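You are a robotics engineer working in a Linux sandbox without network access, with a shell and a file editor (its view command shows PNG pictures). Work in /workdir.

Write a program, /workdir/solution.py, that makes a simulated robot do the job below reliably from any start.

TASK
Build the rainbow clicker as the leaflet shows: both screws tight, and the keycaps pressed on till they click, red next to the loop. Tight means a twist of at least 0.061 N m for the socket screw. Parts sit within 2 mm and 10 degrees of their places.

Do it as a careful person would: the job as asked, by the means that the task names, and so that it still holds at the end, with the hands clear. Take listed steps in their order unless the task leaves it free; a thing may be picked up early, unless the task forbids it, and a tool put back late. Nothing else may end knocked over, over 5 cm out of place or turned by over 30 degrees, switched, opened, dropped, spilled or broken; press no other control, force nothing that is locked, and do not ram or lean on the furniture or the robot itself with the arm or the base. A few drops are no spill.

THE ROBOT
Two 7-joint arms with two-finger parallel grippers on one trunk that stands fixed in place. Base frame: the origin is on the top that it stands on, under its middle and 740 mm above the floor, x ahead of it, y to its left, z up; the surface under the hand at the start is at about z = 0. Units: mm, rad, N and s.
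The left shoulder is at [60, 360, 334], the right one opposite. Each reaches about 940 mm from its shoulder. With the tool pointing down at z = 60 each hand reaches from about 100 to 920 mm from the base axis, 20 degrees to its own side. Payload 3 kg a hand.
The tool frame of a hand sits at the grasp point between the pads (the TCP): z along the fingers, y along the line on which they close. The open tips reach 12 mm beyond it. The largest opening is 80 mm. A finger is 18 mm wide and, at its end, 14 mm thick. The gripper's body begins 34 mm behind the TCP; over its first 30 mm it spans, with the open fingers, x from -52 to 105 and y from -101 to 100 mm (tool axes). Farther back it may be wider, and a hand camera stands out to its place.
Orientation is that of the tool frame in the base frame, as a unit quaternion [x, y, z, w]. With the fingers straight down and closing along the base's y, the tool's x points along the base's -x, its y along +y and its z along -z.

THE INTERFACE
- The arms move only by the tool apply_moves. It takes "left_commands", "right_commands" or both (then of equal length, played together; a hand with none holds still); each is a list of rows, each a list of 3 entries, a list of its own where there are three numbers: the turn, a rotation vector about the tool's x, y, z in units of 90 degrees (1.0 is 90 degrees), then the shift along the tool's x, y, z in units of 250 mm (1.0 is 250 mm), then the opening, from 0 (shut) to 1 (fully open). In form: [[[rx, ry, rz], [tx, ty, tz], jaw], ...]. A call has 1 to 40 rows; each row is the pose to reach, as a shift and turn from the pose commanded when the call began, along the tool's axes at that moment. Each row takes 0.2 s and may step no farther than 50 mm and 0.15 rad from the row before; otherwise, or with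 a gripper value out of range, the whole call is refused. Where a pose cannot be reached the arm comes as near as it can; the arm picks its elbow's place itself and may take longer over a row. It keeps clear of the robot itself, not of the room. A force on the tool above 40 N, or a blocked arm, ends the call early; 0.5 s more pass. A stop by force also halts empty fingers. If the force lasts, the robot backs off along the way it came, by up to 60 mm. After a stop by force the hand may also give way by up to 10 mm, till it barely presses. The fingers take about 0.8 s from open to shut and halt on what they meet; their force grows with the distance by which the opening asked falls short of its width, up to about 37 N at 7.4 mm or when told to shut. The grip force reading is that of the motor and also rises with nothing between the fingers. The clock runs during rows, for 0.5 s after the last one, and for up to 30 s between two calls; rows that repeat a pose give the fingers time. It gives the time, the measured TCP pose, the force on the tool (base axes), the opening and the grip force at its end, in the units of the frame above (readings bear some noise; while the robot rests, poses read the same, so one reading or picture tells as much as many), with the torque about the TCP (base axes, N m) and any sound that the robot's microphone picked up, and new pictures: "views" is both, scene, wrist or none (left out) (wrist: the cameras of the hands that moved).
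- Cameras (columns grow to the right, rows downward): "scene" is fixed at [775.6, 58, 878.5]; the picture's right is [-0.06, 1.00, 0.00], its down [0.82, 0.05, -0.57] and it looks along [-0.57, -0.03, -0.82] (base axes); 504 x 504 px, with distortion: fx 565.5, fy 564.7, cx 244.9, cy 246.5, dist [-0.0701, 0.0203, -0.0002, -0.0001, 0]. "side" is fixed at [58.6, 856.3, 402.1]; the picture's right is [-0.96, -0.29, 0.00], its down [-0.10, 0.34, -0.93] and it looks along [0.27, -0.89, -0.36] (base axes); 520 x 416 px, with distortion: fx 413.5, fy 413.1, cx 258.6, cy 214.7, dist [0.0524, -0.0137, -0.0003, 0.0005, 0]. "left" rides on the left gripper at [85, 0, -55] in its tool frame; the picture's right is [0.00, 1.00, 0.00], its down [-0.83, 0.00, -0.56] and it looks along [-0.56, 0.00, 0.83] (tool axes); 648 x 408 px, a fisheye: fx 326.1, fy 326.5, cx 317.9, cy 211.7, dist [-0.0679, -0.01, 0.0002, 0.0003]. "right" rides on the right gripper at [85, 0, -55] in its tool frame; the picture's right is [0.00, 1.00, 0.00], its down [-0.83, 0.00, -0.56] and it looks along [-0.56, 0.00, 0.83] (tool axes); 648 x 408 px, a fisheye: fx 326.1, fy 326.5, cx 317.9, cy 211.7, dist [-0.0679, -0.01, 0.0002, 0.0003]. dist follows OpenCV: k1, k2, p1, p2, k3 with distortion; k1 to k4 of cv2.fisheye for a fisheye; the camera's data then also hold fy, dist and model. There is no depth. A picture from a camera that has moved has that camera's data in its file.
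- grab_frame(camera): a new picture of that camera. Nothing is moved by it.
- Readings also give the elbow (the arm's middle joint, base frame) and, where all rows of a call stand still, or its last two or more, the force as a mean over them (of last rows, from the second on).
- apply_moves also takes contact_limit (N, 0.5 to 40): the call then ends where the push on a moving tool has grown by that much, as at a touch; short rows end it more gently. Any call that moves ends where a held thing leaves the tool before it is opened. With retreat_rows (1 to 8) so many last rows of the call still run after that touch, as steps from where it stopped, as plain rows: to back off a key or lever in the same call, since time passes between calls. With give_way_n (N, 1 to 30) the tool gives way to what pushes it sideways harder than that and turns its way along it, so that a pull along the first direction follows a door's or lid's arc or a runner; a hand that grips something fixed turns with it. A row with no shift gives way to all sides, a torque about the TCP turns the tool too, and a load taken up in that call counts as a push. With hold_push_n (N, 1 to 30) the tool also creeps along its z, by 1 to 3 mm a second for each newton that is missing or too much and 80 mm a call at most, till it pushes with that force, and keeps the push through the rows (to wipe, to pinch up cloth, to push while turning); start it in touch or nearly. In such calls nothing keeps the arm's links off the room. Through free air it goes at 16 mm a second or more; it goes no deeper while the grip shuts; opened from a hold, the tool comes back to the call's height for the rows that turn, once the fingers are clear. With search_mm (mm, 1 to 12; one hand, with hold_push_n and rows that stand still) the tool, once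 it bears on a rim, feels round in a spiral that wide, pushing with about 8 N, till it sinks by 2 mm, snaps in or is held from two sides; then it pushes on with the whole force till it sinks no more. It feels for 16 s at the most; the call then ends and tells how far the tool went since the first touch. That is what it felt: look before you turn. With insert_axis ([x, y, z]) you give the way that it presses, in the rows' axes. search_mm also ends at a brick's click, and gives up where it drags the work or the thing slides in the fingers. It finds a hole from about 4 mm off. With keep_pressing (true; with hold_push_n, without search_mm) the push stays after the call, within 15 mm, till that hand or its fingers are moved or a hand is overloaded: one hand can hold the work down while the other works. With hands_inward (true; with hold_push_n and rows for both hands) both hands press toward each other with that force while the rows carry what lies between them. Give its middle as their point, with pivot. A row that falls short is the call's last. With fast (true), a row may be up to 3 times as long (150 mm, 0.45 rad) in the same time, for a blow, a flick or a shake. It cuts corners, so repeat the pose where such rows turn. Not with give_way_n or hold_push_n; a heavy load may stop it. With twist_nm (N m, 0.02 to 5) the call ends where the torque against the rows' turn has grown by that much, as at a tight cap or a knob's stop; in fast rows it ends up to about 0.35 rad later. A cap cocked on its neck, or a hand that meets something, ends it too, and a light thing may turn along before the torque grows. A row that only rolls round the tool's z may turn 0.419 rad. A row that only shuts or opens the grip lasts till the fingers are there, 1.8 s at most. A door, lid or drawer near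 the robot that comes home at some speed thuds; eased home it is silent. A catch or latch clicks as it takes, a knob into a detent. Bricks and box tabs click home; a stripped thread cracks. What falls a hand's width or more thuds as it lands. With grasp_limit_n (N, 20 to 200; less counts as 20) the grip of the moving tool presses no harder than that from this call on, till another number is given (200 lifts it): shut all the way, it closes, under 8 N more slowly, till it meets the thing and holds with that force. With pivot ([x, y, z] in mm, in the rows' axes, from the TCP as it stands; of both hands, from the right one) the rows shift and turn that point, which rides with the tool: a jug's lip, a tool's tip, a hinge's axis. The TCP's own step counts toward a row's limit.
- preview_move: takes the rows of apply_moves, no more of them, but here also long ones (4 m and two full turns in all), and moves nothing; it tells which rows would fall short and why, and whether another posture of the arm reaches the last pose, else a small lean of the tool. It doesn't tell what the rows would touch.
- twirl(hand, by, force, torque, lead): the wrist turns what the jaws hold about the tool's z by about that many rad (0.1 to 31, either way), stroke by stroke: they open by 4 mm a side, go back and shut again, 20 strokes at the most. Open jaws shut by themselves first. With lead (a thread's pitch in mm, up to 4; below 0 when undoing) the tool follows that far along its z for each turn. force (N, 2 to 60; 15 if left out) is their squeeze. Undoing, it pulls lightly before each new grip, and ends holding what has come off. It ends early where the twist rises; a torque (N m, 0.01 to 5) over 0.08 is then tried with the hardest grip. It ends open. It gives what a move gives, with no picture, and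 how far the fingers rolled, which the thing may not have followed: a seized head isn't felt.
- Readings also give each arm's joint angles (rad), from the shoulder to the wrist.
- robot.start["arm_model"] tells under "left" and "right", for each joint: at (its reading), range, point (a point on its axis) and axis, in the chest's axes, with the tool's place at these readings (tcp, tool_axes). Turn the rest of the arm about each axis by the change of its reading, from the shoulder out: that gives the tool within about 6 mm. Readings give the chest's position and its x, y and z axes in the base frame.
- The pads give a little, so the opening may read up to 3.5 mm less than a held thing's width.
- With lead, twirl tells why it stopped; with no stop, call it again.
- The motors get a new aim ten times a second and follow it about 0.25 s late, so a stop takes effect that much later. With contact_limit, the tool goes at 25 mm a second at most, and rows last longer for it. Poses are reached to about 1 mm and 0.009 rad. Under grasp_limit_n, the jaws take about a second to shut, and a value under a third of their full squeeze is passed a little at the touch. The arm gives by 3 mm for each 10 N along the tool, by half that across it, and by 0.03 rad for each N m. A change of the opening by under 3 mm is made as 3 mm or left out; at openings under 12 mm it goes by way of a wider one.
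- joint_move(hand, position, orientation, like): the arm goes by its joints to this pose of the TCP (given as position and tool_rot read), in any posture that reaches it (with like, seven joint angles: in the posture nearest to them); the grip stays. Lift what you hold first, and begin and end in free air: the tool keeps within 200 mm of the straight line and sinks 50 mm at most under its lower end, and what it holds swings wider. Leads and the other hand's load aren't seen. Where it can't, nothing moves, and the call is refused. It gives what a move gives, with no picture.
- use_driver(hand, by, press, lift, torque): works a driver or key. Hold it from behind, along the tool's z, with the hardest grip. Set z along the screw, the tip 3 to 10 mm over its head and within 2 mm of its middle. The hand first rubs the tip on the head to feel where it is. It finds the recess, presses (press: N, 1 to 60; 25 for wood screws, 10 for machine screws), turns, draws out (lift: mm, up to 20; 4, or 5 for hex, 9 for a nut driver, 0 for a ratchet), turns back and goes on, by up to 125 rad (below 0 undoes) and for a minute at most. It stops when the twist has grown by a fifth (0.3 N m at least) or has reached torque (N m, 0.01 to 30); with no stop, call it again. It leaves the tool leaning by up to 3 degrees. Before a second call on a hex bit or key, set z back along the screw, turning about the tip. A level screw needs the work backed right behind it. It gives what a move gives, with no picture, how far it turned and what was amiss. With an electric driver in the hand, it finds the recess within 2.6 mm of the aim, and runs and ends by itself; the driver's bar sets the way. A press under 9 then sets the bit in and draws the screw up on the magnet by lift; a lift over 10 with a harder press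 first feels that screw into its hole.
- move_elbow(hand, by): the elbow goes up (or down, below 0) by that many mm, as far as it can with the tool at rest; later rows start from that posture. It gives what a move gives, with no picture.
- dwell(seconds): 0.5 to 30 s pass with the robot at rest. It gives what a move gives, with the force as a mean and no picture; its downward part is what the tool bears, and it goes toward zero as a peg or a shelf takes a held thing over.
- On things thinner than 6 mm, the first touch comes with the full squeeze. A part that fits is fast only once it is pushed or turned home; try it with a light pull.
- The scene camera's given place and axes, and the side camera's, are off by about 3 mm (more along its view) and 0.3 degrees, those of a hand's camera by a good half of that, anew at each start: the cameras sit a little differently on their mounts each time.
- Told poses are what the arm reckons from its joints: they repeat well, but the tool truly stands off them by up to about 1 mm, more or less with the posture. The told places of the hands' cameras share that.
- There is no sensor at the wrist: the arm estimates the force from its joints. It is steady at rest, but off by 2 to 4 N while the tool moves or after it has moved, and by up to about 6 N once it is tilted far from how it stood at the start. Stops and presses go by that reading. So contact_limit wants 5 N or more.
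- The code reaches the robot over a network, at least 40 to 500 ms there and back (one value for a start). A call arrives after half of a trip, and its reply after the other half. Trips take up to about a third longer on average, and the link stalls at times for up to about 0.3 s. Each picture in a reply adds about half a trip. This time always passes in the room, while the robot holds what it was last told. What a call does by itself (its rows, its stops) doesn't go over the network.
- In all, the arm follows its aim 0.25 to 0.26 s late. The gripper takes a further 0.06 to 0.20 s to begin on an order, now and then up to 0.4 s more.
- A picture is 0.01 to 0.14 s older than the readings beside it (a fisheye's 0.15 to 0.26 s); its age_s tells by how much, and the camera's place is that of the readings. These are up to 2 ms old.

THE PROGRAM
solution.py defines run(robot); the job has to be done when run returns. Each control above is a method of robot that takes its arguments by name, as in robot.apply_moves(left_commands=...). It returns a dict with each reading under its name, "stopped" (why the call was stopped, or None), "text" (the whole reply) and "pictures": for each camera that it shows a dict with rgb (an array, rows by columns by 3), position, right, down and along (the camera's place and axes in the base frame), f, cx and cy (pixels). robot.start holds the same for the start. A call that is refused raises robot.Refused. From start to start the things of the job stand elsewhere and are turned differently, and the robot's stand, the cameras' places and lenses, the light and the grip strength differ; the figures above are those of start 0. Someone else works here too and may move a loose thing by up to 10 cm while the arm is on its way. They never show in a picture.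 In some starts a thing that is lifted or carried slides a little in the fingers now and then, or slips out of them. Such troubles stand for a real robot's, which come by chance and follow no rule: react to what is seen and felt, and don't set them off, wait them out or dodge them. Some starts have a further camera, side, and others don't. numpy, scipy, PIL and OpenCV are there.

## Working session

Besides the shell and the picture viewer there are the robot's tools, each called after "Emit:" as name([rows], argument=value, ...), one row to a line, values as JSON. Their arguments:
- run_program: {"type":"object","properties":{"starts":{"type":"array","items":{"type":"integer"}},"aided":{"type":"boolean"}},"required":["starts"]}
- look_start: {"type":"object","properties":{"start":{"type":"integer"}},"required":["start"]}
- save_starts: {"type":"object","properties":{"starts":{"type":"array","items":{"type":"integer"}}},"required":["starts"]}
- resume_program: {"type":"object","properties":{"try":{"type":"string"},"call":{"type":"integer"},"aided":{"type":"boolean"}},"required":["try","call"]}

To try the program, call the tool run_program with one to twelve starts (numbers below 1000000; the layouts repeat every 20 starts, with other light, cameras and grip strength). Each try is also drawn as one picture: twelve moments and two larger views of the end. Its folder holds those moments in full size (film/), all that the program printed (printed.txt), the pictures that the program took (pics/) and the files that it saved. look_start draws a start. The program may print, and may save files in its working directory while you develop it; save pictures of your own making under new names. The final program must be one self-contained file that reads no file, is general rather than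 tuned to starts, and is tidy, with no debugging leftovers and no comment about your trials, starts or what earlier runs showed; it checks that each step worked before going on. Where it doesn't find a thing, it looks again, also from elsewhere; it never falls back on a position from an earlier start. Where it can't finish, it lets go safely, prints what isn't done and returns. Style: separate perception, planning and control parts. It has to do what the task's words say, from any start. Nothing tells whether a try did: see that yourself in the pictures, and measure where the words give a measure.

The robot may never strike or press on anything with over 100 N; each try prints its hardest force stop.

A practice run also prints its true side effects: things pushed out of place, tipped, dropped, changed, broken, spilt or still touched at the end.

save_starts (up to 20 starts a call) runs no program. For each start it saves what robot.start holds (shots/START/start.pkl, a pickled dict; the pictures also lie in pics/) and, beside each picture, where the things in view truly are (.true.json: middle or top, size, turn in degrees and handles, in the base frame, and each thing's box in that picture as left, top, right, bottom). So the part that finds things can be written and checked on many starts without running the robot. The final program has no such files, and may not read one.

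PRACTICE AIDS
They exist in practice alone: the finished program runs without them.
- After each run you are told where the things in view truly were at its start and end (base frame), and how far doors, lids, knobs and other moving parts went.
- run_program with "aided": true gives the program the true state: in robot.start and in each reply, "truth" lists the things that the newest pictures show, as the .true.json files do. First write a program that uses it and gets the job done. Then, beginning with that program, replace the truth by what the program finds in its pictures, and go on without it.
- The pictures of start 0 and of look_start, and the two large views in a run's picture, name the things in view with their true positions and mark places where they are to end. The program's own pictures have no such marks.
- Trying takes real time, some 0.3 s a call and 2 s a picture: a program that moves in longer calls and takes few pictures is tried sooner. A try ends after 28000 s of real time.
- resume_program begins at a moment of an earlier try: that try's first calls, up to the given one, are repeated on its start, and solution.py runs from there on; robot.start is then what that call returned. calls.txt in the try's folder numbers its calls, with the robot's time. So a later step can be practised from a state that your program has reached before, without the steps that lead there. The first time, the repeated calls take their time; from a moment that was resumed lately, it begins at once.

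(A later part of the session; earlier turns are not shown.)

```bash
cd /workdir && cat src/5_handling.py
```

```text
# ======================================================================================
# Planning: looks, grasps and where to put things
# ======================================================================================

RELEASE_TILTS = np.array([0, 15, -15, 30, -29, 44]) * DEG
GRASP_TILTS = np.r_[RELEASE_TILTS, np.array([48, 52, 57, 60]) * DEG]
MAT_GYRATION, MOST_DRIFT = 170.0, 42.0


def stroke_angle(sixths):
    """The turn that takes a screw on by so many sixths of a turn, with the play of the key in its socket."""
    return (60 * sixths + 9) * DEG


def spins(kind):
    """The turns about its own axis under which a part stays the same."""
    return [Pose(R=leaning(angle)) for angle in np.linspace(0, 2 * np.pi, kind.faces or 18, endpoint=False)]


def closing_lines(part, wanted=None):
    """Directions along which the fingers can close on a part, each with a cost and the point to close on."""
    kind, pose, axis = part.kind, part.pose, part.pose.R[:, 2]
    if kind.faces or (wanted is None and abs(axis[2]) > 0.9):
        across = [(pose @ spin).R[:, 1] for spin in spins(kind)]
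    else:
        across = np.outer((1, -1), unit(cross(axis, UP if wanted is None else cross(axis, wanted))))
    return [(0, line, pose(kind.waist)) for line in across] + [(30, sign * axis, part.place) for sign in (1, -1)]


def squeezed(kind, held):
    """A part's pose in the hand once the fingers have centred it and turned it square to them."""
    sideways = np.array([0.0, 1.0, 0.0])
    _, line, point = max(closing_lines(Part(kind, held), sideways), key=lambda entry: entry[1] @ sideways)
    return Pose(point * [1, 0, 1], turn(swing(line, sideways))) @ held.shifted(-point)


def landing(kind, tilt):
    """The cost of letting go of a part at a tilt, with the work that then remains, and the tilt it will rest at."""
    rest = kind.rests[np.searchsorted(kind.brinks, tilt / DEG)]
    fall, regrasps = abs(tilt / DEG - rest), sum(ramp(tilt / DEG, brink - 11, brink + 3) for brink in kind.brinks)
    return (1 if kind.faces else 0.4) * (fall + 2 * max(fall - 25, 0) + 120 * regrasps), rest


def release_costs(kind, axis):
    """For each tilt of the hand, the cost of letting go of a part whose axis lies so in it."""
    return np.array([landing(kind, np.arccos(np.clip(axis @ (np.sin(tilt), 0, -np.cos(tilt)), -1, 1)))[0]
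                     for tilt in RELEASE_TILTS])


def stances(part, skews=(0,)):
    """Tool poses that have a part between the pads, each with the cost of taking it so and laying it down."""
    for cost, line, point in closing_lines(part):
        slope, yaw = np.arcsin(np.clip(line[2], -1, 1)), np.arctan2(-line[0], line[1])
        rolls = np.unique(np.round(np.clip(slope, -0.4, 0.4) * np.array([0, 0.5, 1]), 1))
        for skew, roll, tilt in lattice(skews, rolls, GRASP_TILTS):
            askew = np.hypot(skew, slope - roll)
            if askew < 0.85:
                axes = turn(UP * (yaw + skew)) @ turn([roll, 0, 0]) @ tool_axes(0, tilt)
                on_pad = np.array([-11.5 * tilt, 0, FINGERTIP]) - 10 * np.array([-np.sin(tilt), 0, np.cos(tilt)])
                tool = Pose(point - axes @ on_pad, axes)
                gripped = squeezed(part.kind, tool.inverse @ part.pose).R[:, 2]
                yield (cost + 60 * askew + 100 * max(0, askew - 0.5) + 6 * abs(tilt) + 150 * max(0, tilt - 45 * DEG)
                       + release_costs(part.kind, gripped).min()), tool


def overhang(part, tool):
    """How far a part's middle, or its waist if that is nearer, lies off the firm middle of the pads."""
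    offsets = tool.inverse(part.pose([part.kind.middle, part.kind.waist])) - UP * (FINGERTIP - 9)
    return max(0.0, np.abs(offsets[:, [0, 2]]).max(1).min() - 5.5)


class Handling:
    """Works out the options for seeing, taking and putting down parts."""

    def __init__(self, planner):
        self.planner, self.world = planner, planner.world
        self.failures, self.handicaps = [], dict.fromkeys(HANDS, 0)

    def doubt(self, tool):
        """The extra cost of a tool pose that has been tried before and did not finish its step."""
        return 30 * sum(norm(tool.p - tried.p) < 10 and (tool.R * tried.R).sum() > 2.85 for tried in self.failures)

    def looks(self, point, earlier=(), but=(), tilts=(15, 30, 45, 0, 60, -15)):
        """Options for seeing a point from close by, and from another side than the earlier views."""
        obstacles = self.world.obstacles(but)
        floors = [box.moved(Pose(UP * LITTER)) for box in self.world.floors]
        room, body = Boxes(floors + self.world.obstacles()), hand_body(80)
        obstacles = [box for box in obstacles if box.distance(point) > 3]
        found = []
        for yaw, tilt, far, aside in lattice(np.arange(0, 360, 30), tilts, [1, 1.4, 2], [0, -45, 45]):
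            axes = tool_axes(yaw * DEG, tilt * DEG)
            sight = axes @ np.array([-65, aside, 110]) * far
            pose = Pose(point - sight - axes @ CAMERA_PLACE, axes)
            apart = min([norm(swing(unit(sight), unit(point - view.camera.p))) for view in earlier], default=1)
            slant = norm(swing(unit(sight), -UP))
            cost = 40 * (far - 1) + 90 * ramp(apart, 0.85, 0.2) + 50 * ramp(slant, 0.6, 1.2) + 5 * slant
            if pose.p[0] > -40 and base_gap(pose, 80) > 4 and room.gap(body, pose, 12) >= 12:
                found.append((cost + 60 * ramp(pose.p[0], 60, -30) + self.doubt(pose), pose))
        eyes = np.reshape([pose(CAMERA_PLACE) for _, pose in found], (-1, 3))
        return [Option(cost + 100 * blind, hand, [pose], 80.0) for hand in HANDS
                for (cost, pose), blind in zip(found, self.world.hidden(point, eyes, obstacles))]

    def overviews(self, hand, yaw, tilt):
        """Options for seeing the case and the top plate together."""
        loads = [(part.kind, part.held) for part in self.world.parts if part.held]
        room, body = self.planner.room(hand, litter=LITTER * len(loads)), hand_body(80, *sum(loads, ()))
        for aside, far, along in lattice([0, -0.3, 0.3], [180, 220, 270], [0, -60, 60]):
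            axes = tool_axes(yaw + aside, tilt)
            pose = Pose(self.world.kit([along, 45, 16]) - axes @ (CAMERA_PLACE + far * unit([-1.0, 0, 2])), axes)
            if room.gap(body, pose) > 15:
                yield Option(30 * abs(aside) + 0.2 * far + 0.1 * abs(along), hand, [pose], 80.0)

    def touches(self, point, hands, opening, quarters=range(4)):
        """Options for setting the fingertips down on a point; at even quarter turns they close across the clicker."""
        for hand, quarter in itertools.product(hands, quarters):
            tool = Pose(point + UP * FINGERTIP, tool_axes(self.world.case.yaw + quarter * np.pi / 2))
            yield Option(10 * (quarter % 2), hand, [tool.shifted(UP * 25), tool], opening)

    @staticmethod
    def hover(part, grasp, opening):
        """The pose from which a hand comes down to a grasp, aslant where an arm's base is in the way; or None."""
        back, top = unit(UP - grasp.R[:, 1] * grasp.R[2, 1]), part.pose(part.kind.corners)[:, 2].max()
        for slant in (0, 15, 30):
            above = grasp.shifted(back * (top + 26 - grasp.p[2]) - slant * grasp.R[:, 2])
            if all(base_gap(pose, opening) > 2 for pose in [grasp, *between(grasp, above, reach=6)]):
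                return above
        return None

    def approach(self, part, tool, room, rise=0.0):
        """A way down to a grasp, which may be raised by up to `rise`: cost, poses and opening, or None."""
        across = tool.inverse(part.pose(part.kind.bulk))[:, 1]
        span, shut = 2 * np.abs(across).max(), np.ptp(across)
        back = unit(UP - tool.R[:, 1] * tool.R[2, 1])
        least = 0.7 if rise else -0.5
        for play, cost in ((12, 0), (6, 12)):
            if span + play > 80:
                continue
            bodies = [hand_body(round(opening)) for opening in np.linspace(span + play, shut, 3)]
            risen = 0.0
            while risen <= rise:
                grasp = tool.shifted(back * risen)
                gap = min(room.gap(body, grasp, 4) for body in bodies)
                if gap >= least:
                    above = self.hover(part, grasp, span + play)
                    if above and all(room.gap(bodies[0], pose, 1) > 0.5 for pose in between(grasp, above, reach=6)):
                        return cost + 1.5 * risen + 2 * (4 - gap) + self.doubt(grasp), [above, grasp], span + play
                    break
                risen += np.clip(least + 0.05 - gap, 0.3, 3)
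        return None

    def final_grasps(self, part, fees):
        """Options for taking a part in a hold in which it is built in. `fees` has the cost of each hand and hold."""
        room = Boxes(self.world.floors + self.world.obstacles([part]))
        for hold in part.kind.holds:
            tools = [part.pose @ spin @ hold.inverse for spin in spins(part.kind)]
            if not part.kind.faces:
                tools = [min(tools, key=lambda tool: tool.R[2, 2])]
            for cost, *way in filter(None, (self.approach(part, tool, room) for tool in tools)):
                yield from (Option(cost + fees[hand, hold] - min(fees.values()), hand, *way)
                            for hand in HANDS if (hand, hold) in fees)

    def interim_grasps(self, part):
        """Options for taking a part in order to lay it down where it is easier to get, the likeliest first.

        Where there is little room, the part lies toward the pads' edges, or one finger rakes it in.
        """
        spikes, size = part.kind.boxes(part.pose)[:part.kind.spikes], part.kind.width
        room = Boxes(self.world.floors + self.world.obstacles([part]) + spikes)
        floor, rim = self.world.floor(part.place), max(8.5, 5.5 + size / 4)
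        shifts = lattice(rim * np.array([0, -0.4, 0.4, -0.7, 0.7, -1, 1]), [0, -14, 14, -24, 24], [0])
        extras = 300 / size * (shifts[:, 0] / rim) ** 2 + 2 * np.abs(shifts[:, 1])
        skews = np.r_[np.arange(-45, 46, 15) * DEG, wrap(self.world.kit.yaw - part.pose.yaw, np.pi / 2)]
        trials = [(cost + extra, tool.shifted(tool.levelled().R @ shift))
                  for cost, tool in stances(part, skews) for shift, extra in zip(shifts, extras)]
        for cost, tool in sorted(trials, key=lambda trial: trial[0] + self.doubt(trial[1])):
            raked = tool(tool.inverse(part.place) * [1, 0, 1])
            likely = overhang(part, tool) < 0.45 * size and self.world.floor(raked) == floor and base_gap(tool) > 0
            way = likely and self.approach(part, tool, room, rise=14 if spikes else 11)
            if not way or overhang(part, way[1][1]) > 0.45 * size:
                continue
            extra, poses, opening = way
            taken = Part(part.kind, None, held=squeezed(part.kind, poses[1].inverse @ part.pose))
            for hand in HANDS:
                if next(self.planner.postures(hand, poses), None) is not None:
                    fee = min(self.least_cost(self.homings(hand, taken, 0)), 250) if part.kind is DRIVER else 0
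                    yield Option(100 + cost + extra + 12 * overhang(part, poses[1]) + fee, hand, poses, opening)

    def drags(self, part):
        """Options for setting the shut fingertips on a part that no grasp reaches, and drawing it into the open."""
        room, body = Boxes(self.world.obstacles([part])), Boxes(part.kind.boxes(BASE))
        corners = part.pose(part.kind.corners)
        top = corners[corners[:, 2] > corners[:, 2].max() - 1].mean(0)
        way = max(ring(20, 0), key=lambda way: sum(room.gap(body, part.pose.shifted(way / k)) * k for k in (1, 2, 4)))
        for yaw, *aside in lattice(np.arange(0, 360, 45) * DEG, [0, -4, 4, -8, 8], [0, -7, 7], [0]):
            tool = Pose(top + UP * FINGERTIP, tool_axes(self.world.kit.yaw + yaw)) @ Pose(aside)
            poses = [tool.shifted(UP * 35), tool, tool.shifted(way)]
            path = between(*poses[:2], reach=6) + between(*poses[1:], reach=6)
            gap = min(room.gap(hand_body(1), pose, 2) for pose in path)
            if gap > 0.3:
                yield from (Option(norm(aside) - 4 * gap + self.doubt(tool), hand, poses, 1.0) for hand in HANDS)

    def shoves(self, place):
        """Options for pushing the mat by its near edge, so that a place on it comes away from an arm's base.

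        A push beside the middle also turns the mat. Neither it nor the holder may drift far.
        """
        kit, room = self.world.kit, Boxes(self.world.floors + self.world.obstacles())
        levers = np.array([kit.inverse(place)[0], 0, HOLDER_PLACE[0]])
        for along, quarter in itertools.product(range(-180, 181, 20), range(4)):
            gain, *drifts = (MAT_GYRATION ** 2 + along * levers) / (MAT_GYRATION ** 2 + along ** 2)
            way = min(24, (MOST_DRIFT - self.world.drift) / max(drifts))
            start = kit([along, MAT[0][1] - (20, 14)[quarter % 2], FINGERTIP + 2 - MAT_THICKNESS])
            tool = Pose(start, tool_axes(kit.yaw + quarter * np.pi / 2))
            poses = [tool.shifted(UP * 35), tool, tool.shifted((7 + way) * kit.R[:, 1])]
            if gain * way > 6 and all(room.gap(hand_body(1), pose, 2) > 1.5 for pose in between(*poses[:2], reach=10)):
                yield from (Option(self.doubt(tool) - 40 * gain, hand, poses, 1.0) for hand in HANDS)

    def least_cost(self, options):
        """The cost, with that of the arm's posture, of the best option that can be reached."""
        least = np.inf
        for option in sorted(options, key=lambda option: option.cost):
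            if option.cost < least - 5:
                strains = map(self.planner.chains[option.hand].strain, self.planner.postures(option.hand, option.poses))
                least = min(least, option.cost + min(strains, default=np.inf))
        return least

    def fees(self, kind, tasks):
        """What a part's task costs, for each hand and hold that can do it. A slanted hold is less firm."""
        fees = {(hand, hold): self.least_cost(tasks(hand, Part(kind, None, held=hold))) + self.handicaps[hand]
                + 250 * abs(hold.tilt - kind.holds[0].tilt) for hand in HANDS for hold in kind.holds}
        return {way: fee for way, fee in fees.items() if fee < np.inf}

    def clearings(self, part, count=10):
        """Level free places to lay a part down, each with a cost."""
        places = lattice(np.arange(150, 480, 15), np.arange(-360, 361, 15), [0])
        places[:, 2] = self.world.floor(places)
        radius = norm(part.kind.corners - part.kind.middle, axis=1).max()
        room = Boxes(self.world.obstacles([part])).distances(places + 8 * UP).min(1) - radius
        level = np.ptp(self.world.floor(places[:, None] + ring(min(radius, 40) + 16, 0)), axis=1) < 0.1
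        costs = norm((places - [350, 0, 0]) * [0.07, 0.02, 0], axis=1) + 0.4 * np.maximum(0, 45 - room)
        costs += 25 * self.world.beyond_mat(places, 90)
        costs[~level | (room < 10)] = np.inf
        for _ in range(count):
            best = costs.argmin()
            if costs[best] < np.inf:
                yield costs[best], places[best]
                costs[norm(places - places[best], axis=1) < 60] = np.inf

    def releases(self, hand, part, opening, fees):
        """Options for laying a held part down so that a hand can then take it in its final hold."""
        kind, room = part.kind, self.planner.room(hand)
        body, empty = hand_body(opening + 10, kind, part.held), hand_body(opening + 10)
        costs = release_costs(kind, part.held.R[:, 2]) + 6 * np.abs(RELEASE_TILTS)
        for (cost, place), yaw in itertools.product(self.clearings(part), np.arange(0, 360, 30) * DEG):
            onward = {}
            for index in np.argsort(costs)[:3]:
                axes = tool_axes(yaw, RELEASE_TILTS[index]) @ part.held.R
                pose = kind.standing(kind.posed(place, axes), place[2] + 0.7)
                tool = pose @ part.held.inverse
                drop = max(0.0, 1.0 - room.gap(empty, tool, 1))
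                poses = [tool.shifted(UP * (drop + 30)), tool.shifted(UP * drop)]
                if drop < 10 and min(room.gap(body, step, 1) for step in between(*poses, reach=10)) > 0.3:
                    rest = landing(kind, pose.tilt)[1]
                    if rest not in onward:
                        onward[rest] = self.regrasp_cost(kind, pose, rest, place[2], fees)
                    yield Option(cost + costs[index] + 2 * drop + onward[rest] + self.doubt(poses[1]), hand, poses)

    def regrasp_cost(self, kind, pose, rest, floor, fees):
        """What the next grasp will cost once a part let go in this pose has come to rest at a tilt."""
        heading = np.arctan2(pose.R[1, 2], pose.R[0, 2])
        axes = leaning(heading, rest * DEG)
        if rest % 180 == 0:
            axes = turn(swing(pose.R[:, 2], axes[:, 2])) @ pose.R
        part = Part(kind, kind.standing(kind.posed(pose(kind.middle), axes), floor))
        if rest == kind.rests[0]:
            return min(self.least_cost(self.final_grasps(part, fees)), 200)
        room, tools = Boxes(self.world.floors + self.world.obstacles()), list(stances(part))
        least = min(cost for cost, _ in tools)
        ways = [(cost - least, self.approach(part, tool, room, rise=9)) for cost, tool in tools if cost < least + 35]
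        options = [Option(2 * extra, hand, *way[1:]) for extra, way in ways if way for hand in HANDS]
        return min(self.least_cost(options), 200)

    def placings(self, seat, hover, hand, part, fuss=0):
        """Options for bringing a held part to a seat from that high above it; turned round, it costs `fuss` more."""
        loose = [other for kind in [part.kind, *STOCK] for other in self.world.loose(kind)]
        room, body = self.planner.room(hand, [part, *loose]), hand_body(round(part.kind.width + 8))
        for spin in spins(part.kind):
            tool = self.world.case @ seat @ spin @ part.held.inverse
            poses = [tool.shifted(UP * hover), tool]
            gap = min(room.gap(body, pose, 3) for pose in between(*poses, reach=8))
            crosswise = abs(tool.R[:, 1] @ self.world.case.R[:, 0]) * (part.kind.faces == 4)
            if gap > -0.6:
                yield Option(25 * crosswise - 3 * gap + fuss * (spin.yaw != 0) + self.doubt(tool), hand, poses)

    def homings(self, hand, part, fuss=100):
        """Options for putting the held plate or screwdriver back."""
        home, hover = self.world.kit @ Pose(PLATE_REST), 30
        if part.kind is DRIVER:
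            home, hover = self.world.holder, HOLDER_HEIGHT + 26
        return self.placings(self.world.case.inverse @ home, hover, hand, part, fuss)

    def strokes(self, socket, hand, driver):
        """Options for turning a screw: down into its socket, then round clockwise as far as the wrist allows."""
        room, body = self.planner.room(hand, self.world.loose(DRIVER)), hand_body(round(DRIVER.width))
        tip = self.world.case(socket)
        for yaw, steps in lattice(np.arange(0, 360, 15) * DEG, [4, 3, 2, 1]):
            angles = np.linspace(0, stroke_angle(steps), int(steps) + 1)
            poses = [Pose(tip, leaning(yaw - angle)) @ driver.held.inverse for angle in angles]
            if all(base_gap(pose) > 2 and room.gap(body, pose) > 15 for pose in self.planner.onward(poses)):
                yield Option(130 / steps + self.doubt(poses[0]), hand, [poses[0].shifted(UP * 26)] + poses)
```

```bash
cd /workdir && cat src/3_parts.py
```

```text
# ======================================================================================
# Perception: the loose parts
# ======================================================================================

@dataclass(eq=False)
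class Kind:
    """What all parts of one sort share."""
    name: str
    shape: Shape
    cues: list  # what it is spotted by: a paint, the heights where that may lie, its size and its weight
    convincing: float  # the agreement with pictures from which it counts as found
    middle: np.ndarray
    waist: np.ndarray  # where it is gripped to be laid down elsewhere
    holds: list  # the poses in the hand in which it can be built in or used, the best first
    width: float  # across those holds
    faces: int  # how often it looks the same round its axis; 0 if it is round
    rests: tuple  # the tilts at which it lies on a level top: the one to take it from, then each a regrasp farther
    brinks: tuple  # the tilts beyond which it falls toward the next of those
    leans: tuple = ()  # groups of tilts at which it may lean on something
    spikes: int = 0  # how many of its first solids the fingers keep off

    @cached_property
    def corners(self):
        return np.vstack([corners for _, corners in self.shape.solids])

    @cached_property
    def bulk(self):
        return np.vstack([corners for _, corners in self.shape.solids[self.spikes:]])

    def boxes(self, pose, margin=0.0):
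        return [Box(pose, corners.min(0), corners.max(0), margin) for _, corners in self.shape.solids]

    def posed(self, place, axes):
        return Pose(place - axes @ self.middle, axes)

    def standing(self, pose, floor):
        """The pose moved up or down till the part touches a floor."""
        return pose.shifted(UP * (floor - pose(self.corners)[:, 2].min()))


def hanging(depth, tilts=(0,)):
    """The poses, in a hand at some tilts, of an upright part whose origin is that far below the grasp point."""
    return [Pose(UP * depth, tool_axes(0, tilt * DEG)).inverse for tilt in tilts]


SWITCH_BODY = [("black", square(11.6, 0), square(14, 1.2), square(14, 5))]
SWITCH_TOP = [("black", square(15.8, 5), square(15.8, 5.8)),
              ("grey", square(13.9, 5.8), square(13.9, 10.5), square(12, 11.6))]
SWITCH_STEM = [("stem", square(6.5, 11.6), square(6.5, 15.4)), ("stem", ring(2, 15.4, 8), ring(2, 18.6, 8))]
SWITCH = Kind(
    "switch", Shape(SWITCH_BODY + SWITCH_TOP + SWITCH_STEM, pitch=1.2),
    [("stem", (4, 9, 14), 7, 0.7), ("black", (4, 10), 15, 0.7)],
    convincing=0.3, middle=UP * 9.3, waist=UP * 8, holds=hanging(19.4) + hanging(20.6, (12, -12)),
    width=13.9, faces=4, rests=(0, 100, 123), brinks=(38, 114), leans=((18, 36), (56, 114), (145, 165)))
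SCREW = Kind(
    "screw", Shape([("steel", ring(2.3, 0), ring(2.3, 12)), ("steel", ring(4.05, 12), ring(4.05, 16.8))], pitch=1.0),
    [("steel", (4,), 12, 1)], convincing=0.21, middle=UP * 10, waist=UP * 14.4,
    holds=[Pose([4.0, 0, 10.1]) @ hold for hold in hanging(14.4, [50])], width=8.1, faces=0,
    rests=(80, 180), brinks=(150,), leans=((0, 20, 35, 50), (65, 80, 95), (110, 125, 140)))
SCREW_HEAD = Shape(SCREW.shape.solids[1:], [ring(2.2, 16.8, 6)], pitch=1.0)
CAPS = [Kind(
    f"{colour} keycap",
    Shape([(colour, square(21, 0, 2.8), square(21.8, 1, 2.8), square(21.1, 11.5, 2.8), square(19, 13, 2.3))],
          [square(20.2, 12.4, 2.5)]),
    [(colour, (8,), 22, 1)], convincing=0.45, middle=UP * 6.5, waist=UP * 7,
    holds=hanging(15) + hanging(16, (12, -12)), width=21.8, faces=4,
    rests=(0, 92, 180), brinks=(55, 104), leans=((15, 28), (42, 60), (120, 140, 160))) for colour in CAP_COLOURS]
TOP_PLATE = Kind(
    "top plate", PLATE, [("teal", (6, 15), 38, 1)], convincing=0.3, middle=UP * -3, waist=UP * -3, holds=hanging(6.5),
    width=38, faces=2, rests=(0,), brinks=())
DRIVER = Kind(
    "screwdriver",
    Shape([("plain", ring(1.9, 0), ring(2.2, 43.7)), ("plain", ring(8.2, 104.6), ring(8.2, 105.3)),
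           ("handle", hexagon(8.3, 43.7), hexagon(13.6, 53.7), hexagon(13.6, 99.3), hexagon(10.1, 104.6))]),
    [("handle", (12,), 24, 1)], convincing=0.3, middle=UP * 75, waist=UP * 85, holds=hanging(85, (0, -20, -38)),
    width=24, faces=6, rests=(0, 90), brinks=(-5,), leans=((60, 75), (105, 120, 135)), spikes=1)
BARE_DRIVER = Shape([("plain", corners) for _, corners in DRIVER.shape.solids])
# How many small parts of each kind lie about, the easiest to tell first.
STOCK = {**dict.fromkeys(CAPS, 1), SWITCH: len(POCKETS), SCREW: len(SCREW_HOLES)}


@dataclass(eq=False)
class Part:
    """A part on the table, in a hand or built in."""
    kind: Kind
    pose: Pose
    backing: float = 0.0  # how many views show something like it there
    measured: bool = False
    flat: bool = False
    held: Pose = None  # its pose in the hand
    seat: Pose = None  # its pose in the case
    clicked: bool = False
    chances: int = 0  # how often it may still be tried in the hold that it is in

    @property
    def place(self):
        return self.pose(self.kind.middle)

    @property
    def ready(self):
        """Whether it lies so that it can be taken in the hold in which it is built in."""
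        return self.kind is TOP_PLATE or (self.flat and abs(self.pose.tilt - self.kind.rests[0] * DEG) < 0.1)


def standing_out(kind, seat, surface):
    """The solids of a part in a seat, as far as they stand above a surface."""
    return [(paint, np.maximum(seat(corners), [-np.inf, -np.inf, surface]))
            for paint, corners in kind.shape.solids if seat(corners)[:, 2].max() > surface + 0.5]


def clicker_shape(parts, surface):
    """What shows of the case and of those parts that are built in, in the case's frame."""
    solids = [solid for part in parts if part.seat for solid in standing_out(part.kind, part.seat, surface)]
    return plate_shape(surface, solids) if surface else case_shape(solids)


def apart(case, other):
    """How far the screw holes lie apart in two poses of the case."""
    ends = lattice(SCREW_HOLES, [0], [0])
    return norm((case(ends) - other(ends))[:, :2], axis=1).mean()


def fit_case(views, shape, expected, span=12):
    """The pose of the case, or None. It counts as moved only where that fits clearly better."""
    fits = [align(views, shape, sweep(views, shape, expected, reach), LEVEL, (2, 2, 1.5)) for reach in (1.5, span)]
    case = max(fits, key=lambda fit: agreement(views, shape, fit)[0] - 0.05 * (apart(fit, expected) > 3))
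    return case if edge_share(views, shape, case) > 0.35 else None


def ridden_up(views, shape, expected, span):
    """The pose of the case if one of its ends lies on an end stop of the cradle, else None."""
    level = align(views, shape, sweep(views, shape, expected, span), LEVEL, (2, 2, 1.5))
    case = align(views, shape, level, (10, 10, 10, 0.1, 0.1, 0.1), 2 * FROM_AFAR)
    plain = edge_share(views, shape, case) > max(0.55, edge_share(views, shape, level) + 0.15)
    return case if plain and abs(case.R[2, 0]) > 2 * DEG else None


def stem_shows(views, pose):
    """Whether the stem of a switch in this pose is to be seen. An empty pocket looks much like the rest of one."""
    return consensus(views, "stem", pose(ring(2, 15.4)))[0].mean() > 0.4


def head_contrast(view, case, pose):
    """How much less of the top plate shows where a screw's head in this pose would hide it than round about."""
    patch = lattice(np.arange(78, 103, 0.5), np.arange(-18, 18.1, 0.5), [PLATE_SEAT])
    patch = patch[norm(patch - [SCREW_HOLES[1], 0, PLATE_SEAT], axis=1) > 3.1]
    points = case(patch * [np.sign(case.inverse(pose.p)[0]), 1, 1])
    points = points[view.sees(points)]
    depth = depth_inside(SCREW_HEAD.hulls(view, pose)[0][2], view.project(points)) / view.scale(points)
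    teal = view.read(view.paint("teal"), points)
    behind, beside = teal[depth > 0.5], teal[(depth < -1) & (depth > -5)]
    return (beside.mean() - behind.mean()) * ramp(len(behind), 10, 50) if min(len(behind), len(beside)) else 0.0


def find_head(views, case, seat):
    """The upright pose that fits the head of the screw in a seat, however far that is in; None if there is none."""
    across = np.arange(-6, 6.1, 0.5)
    pose, = search(views, SCREW_HEAD, [case @ seat], lattice(across, across, np.arange(-4.5, 1.1)))
    pose = align(views, SCREW_HEAD, pose, (3, 3, 0.5, 1e-4, 1e-4, 1e-4), (2, 1.5))
    return pose if max(head_contrast(view, case, pose) for view in views) >= 0.4 else None


def shank_shows(views, case, head):
    """Whether a shank sticks out over the top plate from a screw's head, so that the screw must have toppled."""
    spokes = np.vstack([ring(radius, PLATE_SEAT + 3, 36) for radius in range(7, 12)])
    points, hidden, counted = case(case.inverse(head.p) * [1, 1, 0] + spokes), 0, 0
    for view in views:
        pixels = view.project(points)
        behind = case.inverse(view.hit(pixels, case.p[2] + PLATE_SEAT))
        counts = view.sees(points) & (np.abs(behind[:, :2]) < (103, 18)).all(1)
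        for _, _, hull in SCREW.shape.hulls(view, head):
            counts &= depth_inside(hull, pixels) < -view.scale(head.p)
        hidden += (counts * (1 - view.read(view.paint("teal"), points))).reshape(-1, 36).sum(0)
        counted += counts.reshape(-1, 36).sum(0)
    shares = hidden / np.maximum(counted, 4)
    return shares.max() - np.median(shares[counted > 0]) > 0.6


TABLE = ((-50, 640), (-570, 570))


def spots(views, paint, ground, heights, size, blinds):
    """How surely the views show a patch of a paint, of about that size, over each point of a 2 mm grid."""
    total = weight = 0.0
    for view in views:
        sure = view.glitter() if paint == "steel" else view.tint(paint)
        shown = np.float32(cv2.erode(view.uncovered(blinds), np.ones((7, 7) if paint == "steel" else (3, 3))))
        pixels = np.float32([view.project(ground + UP * height) for height in heights])
        nearness = np.float32(view.scale(ground) ** 0.5)
        total += nearness * view.sample(np.float32(sure) * shown, pixels)
        weight += nearness * view.sample(shown, pixels)
    sure = np.max([cv2.GaussianBlur(layer, (0, 0), size / 8) for layer in total / (weight + 0.05 * len(views))], 0)
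    return sure - cv2.morphologyEx(sure, cv2.MORPH_OPEN, np.ones((size // 2 + 9,) * 2))


def sightings(views, kind, world, around=(0, 0), span=1000, tight=False, before=()):
    """Places on the table, up to a span from a point, that show something like the part, with how surely they do.

    Given the same views from before, only what is new in them counts.
    """
    def evidence(pictures):
        return sum(share * spots(pictures, paint, ground, heights, size, world.blinds(kind, paint, tight))
                   for paint, heights, size, share in kind.cues)

    xs, ys = (np.arange(max(low, at - span), min(high, at + span), 2.0) for at, (low, high) in zip(around, TABLE))
    ground = lattice(xs, ys, [0]).reshape(len(xs), len(ys), 3)
    ground[..., 2] = world.floor(ground)
    sure = 1.5 * (evidence(views) - cv2.dilate(evidence(before), np.ones((5, 5)))) if before else evidence(views)
    if any(paint not in PAINTS for paint, *_ in kind.cues):
        sure[np.any([box.distance(ground) < 15 for box in world.base_plates], 0)] *= 0.7
    peaks = (sure >= cv2.dilate(sure, np.ones((15, 15)))) & (sure > 0.2)
    return sorted(zip(ground[peaks] + UP * np.mean(kind.cues[0][1]), sure[peaks]), key=lambda entry: -entry[1])


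def attitudes(kind, tilts, spun):
    """Axes for a part at some tilts (degrees), toward all headings and, if spun, all round its own axis."""
    period = 360 / kind.faces if kind.faces else 1
    for tilt in tilts:
        if tilt % 180 == 0:
            angles = lattice([0], [tilt], np.arange(0, period, 11.25))
        elif spun and kind.faces:
            angles = lattice(np.arange(0, 360, 30), [tilt], np.arange(0, period, 22.5))
        else:
            angles = lattice(np.arange(0, 360, 15), [tilt], [0])
        yield from (leaning(*triple) for triple in angles * DEG)


def fit_standing_driver(views, pose):
    """The pose of the screwdriver in its holder or leaning on the outside of it, and how well the views bear it out."""
    shape, upright = DRIVER.shape, Pose(pose(UP * 18), leaning(pose.yaw))
    leans = lattice(*[np.linspace(-0.06, 0.06, 7)] * 2, [-0.3, 0, 0.3])
    inside, = search(views, shape, [upright @ Pose(R=turn(lean)) @ Pose(-UP * 18) for lean in leans], NO_SHIFT)
    inside = align(views, shape, inside, LEVEL)
    outside = [align(views, shape, inside @ Pose(UP * 100, turn(lean)) @ Pose(-UP * 100), (20, 20, 1, 0.3, 0.3, 0.3),
                     FROM_AFAR) for lean in ring(0.18, 0, 6)]
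    poses = [inside] + [pose for pose in outside if pose.tilt > 0.14]
    return max([(pose, agreement(views, shape, pose)[0]) for pose in poses], key=lambda fit: fit[1])


def refit(views, kind, pose):
    """The pose of a part that should be about where it is expected, and how well the views bear it out."""
    if kind is TOP_PLATE:
        pose = align(views, PLATE, sweep(views, PLATE, pose), LEVEL)
        return pose, edge_share(views, PLATE, pose) - 0.2
    if kind is DRIVER and pose.tilt < 0.2:
        return fit_standing_driver(views, pose)
    pose = align(views, kind.shape, pose, LEVEL)
    return pose, agreement(views, kind.shape, pose)[0]


def along_sight(point, eye, height):
    """A point moved along the line of sight till it is at a height."""
    return point + (point - eye) * (height - point[2]) / (point[2] - eye[2])


def swung(held, tip):
    """The screwdriver's pose in the hand with its tip somewhere else and its axis still between the pads."""
    pivot = held(UP * held.inverse.p[2])
    return Pose(tip, turn(swing(held.R[:, 2], unit(pivot - tip))) @ held.R)


def fit_driver(view, expected):
    """The pose of the held screwdriver.

    Seen end on, its handle mirrors the table, so only its edges tell how it leans. Seen from the side, one camera
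    can hardly tell how far off it is, so its height stays as it was.
    """
    def best_near(starts):
        fits = [draw(DRIVER.shape, start @ Pose(R=leaning(spin)), reaches=FROM_AFAR)
                for start in starts for spin in (0, 30 * DEG)]
        return max(fits, key=lambda fit: score(fit) - min(0.1, 0.02 * norm(fit.p - expected.p)))

    def score(fit):
        return agreement([view], DRIVER.shape, fit)[0]

    draw = partial(align, [view], slack=(8, 1, 8, 0.01, 0.1, 0.01), axes=view.tool.levelled().R)
    pose = best_near([expected])
    if score(pose) < DRIVER.convincing + 0.1:
        slips = lattice([-7, 0, 7], [0], np.arange(-12, 25, 6), [0], np.arange(-0.9, 0.91, 0.1), [0])
        slid = [view.tool.nudged(slip) @ view.tool.inverse @ expected for slip in slips]
        pose = best_near([expected, *search([view], DRIVER.shape, slid, NO_SHIFT, keep=3)])
    if score(pose) < DRIVER.convincing:
        return None
    if unit(view.camera.p - pose(DRIVER.middle)) @ pose.R[:, 2] > 0.8:
        butt = Pose(pose(UP * 100), view.tool.R)
        leans = [butt.nudged([0, 0, 0, 0, lean, 0]) @ butt.inverse @ pose for lean in np.arange(-0.15, 0.16, 0.05)]
        return max([pose] + [draw(BARE_DRIVER, start, reaches=(3, 3, 2, 2)) for start in leans], key=score)
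    if norm(pose.p - expected.p) < 5 and norm(expected.twist_to(pose)[3:]) < 3.5 * DEG:
        return expected
    if abs(pose.p[2] - expected.p[2]) > 8 or norm(pose.p - expected.p) > 20:
        return pose
    tip = along_sight(pose.p, view.camera.p, expected.p[2])
    return view.tool @ swung(view.tool.inverse @ expected, view.tool.inverse(tip))


def fit_tip(view, pose):
    """The screwdriver's tip, found where its key stands out against the top plate: across it, then along it."""
    red, green, _ = cv2.split(view.smooth)
    along, across, _ = view.tool.levelled().R.T
    steps = np.arange(-14, 14.01, 0.1)
    scans = view.read(view.smooth, pose(lattice([0], [0], np.arange(0, 18.0)))[:, None] + np.outer(steps, across))
    edges = np.sqrt(norm(np.gradient(scans, axis=1), axis=2)).mean(0)
    pairs = np.max([np.roll(edges, half) * np.roll(edges, -half) for half in range(18, 24)], 0)
    pose = pose.shifted(across * steps[(pairs * ramp(np.abs(steps), 6, 1.5)).argmax()])
    teal = np.log(np.maximum(green - 0.7 * red, 0) + 20)
    scan = view.read(teal, pose.p + np.outer([-0.6, 0, 0.6], across)[:, None] + np.outer(steps, along)).mean(0)
    rises = scan[10:] - np.maximum.accumulate(scan)[:-10] - 0.007 * np.abs(steps[5:-5] - 1.5)
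    return pose.p + along * (steps[rises.argmax() + 5] - 1.5)


def fit_hold(view, kind, held):
    """The pose of a part that was taken in a known hold, or None if it has left that hold."""
    expected = view.tool @ held
    draw = partial(align, [view], kind.shape, axes=view.tool.levelled().R)
    if kind is DRIVER:
        return fit_driver(view, expected)
    if kind is TOP_PLATE:
        pose = draw(sweep([view], PLATE, expected), (3, 1, 1, 0.02, 0.1, 0.02), (6, 4, 3, 2, 2, 1.5))
    else:
        pose = draw(expected, (1, 0.2, 1, 1e-3, 1e-3, 1e-3) if kind is SCREW else (3, 1, 0.01, 1e-4, 1e-4, 1e-4))
        if norm(pose.p - expected.p) > 2:
            return None
    glossy = kind in CAPS  # seen from so low, its top mirrors the room
    return pose if agreement([view], kind.shape, pose)[0] > (-0.05 if glossy else kind.convincing / 2) else None


def fit_plate(views, table):
    """The pose of the top plate wherever it has come to lie, and how well the views bear it out."""
    poses = filter(None, [spot_plate(views, table + height) for height in (6, 14, 18, 23, 30, 37, 44)])
    poses = [align(views, PLATE, sweep(views, PLATE, pose), FREE, (8, 6, 4, 3, 2, 2)) for pose in poses]
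    return max([refit(views, TOP_PLATE, pose) for pose in poses], key=lambda fit: fit[1], default=(None, 0))


def right_way_up(views, kind, pose):
    """A keycap's pose or, where the dark socket of its underside shows on the other face, that turned over."""
    doubt = 0.0
    for view, (height, outward) in itertools.product(views, ((0, -1), (2 * kind.middle[2], 1))):
        facing = outward * unit(pose.inverse(view.camera.p) - UP * height)[2]
        if facing > 0.25 and view.sees(pose(UP * height)) and agreement([view], kind.shape, pose)[0] > 0.2:
            middle, face = (view.read(view.smooth, pose(ring(radius, height))).max(1) for radius in (1, 5.5))
            doubt += facing * outward * (1 if middle.min() < 0.8 * np.median(face) else -1)
    return kind.posed(pose(kind.middle), pose.R @ turn([np.pi, 0, 0])) if doubt > 0 else pose


def lettering(views, pose):
    """How surely what looks like a screw in this pose is only print: then it fits nearly as well round about."""
    shifts = np.vstack([ring(radius, 0, 40) for radius in (18, 20, 22, 24)])
    poses = [SCREW.posed(pose(SCREW.middle), leaning(quarter * np.pi / 2) @ pose.R) for quarter in range(4)]
    return ramp(max(agreement(views, SCREW.shape, other, shifts).max() for other in poses), 0.13, 0.22)


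def fit_part(views, kind, place, world):
    """The pose of a part near a place, how well the views bear it out, and whether it lies flat."""
    if kind is TOP_PLATE:
        return *fit_plate(views, world.table), True
    shape, across = kind.shape, np.arange(-7.5, 7.6, kind.shape.pitch)
    fits = []
    for tilt, floor in lattice(kind.rests, np.unique(world.floor(place + ring(10, 0)))):
        poses = [kind.standing(kind.posed(place, axes), floor) for axes in attitudes(kind, [tilt], False)]
        for pose in search(views, shape, poses, lattice(across, across, [0]), keep=3):
            pose = align(views, shape, pose, LEVEL)
            flat = world.bears(kind, pose, floor)
            doubt = 0.1 * (not flat) + 0.04 * (tilt != kind.rests[0])
            fits.append((pose, agreement(views, shape, pose)[0] - doubt, flat))
    if world.uneven(place) or max(fit[1] for fit in fits) < kind.convincing + 0.15:
        for tilts in kind.leans:
            poses = [kind.posed(place, axes) for axes in attitudes(kind, tilts, True)]
            poses = search(views, shape, poses, lattice(across, across, across[::2]), keep=8)
            for pose in search(views, shape, poses, lattice(*[np.arange(-1, 1.1, 0.5)] * 3), keep=2):
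                if kind is DRIVER:
                    pose = align(views, shape, pose, (20, 20, 20, 0.3, 0.3, 0.3), 2 * FROM_AFAR)
                pose = align(views, shape, pose)
                doubt = 0.06 if world.props(kind, pose) else 0.2
                fits.append((pose, agreement(views, shape, pose)[0] - doubt, False))
    pose, score, flat = max(fits, key=lambda fit: fit[1])
    if kind is SCREW and world.floor(place) == world.table:
        score -= 0.18 * lettering(views, pose)
    return right_way_up(views, kind, pose) if kind in CAPS else pose, score, flat
```

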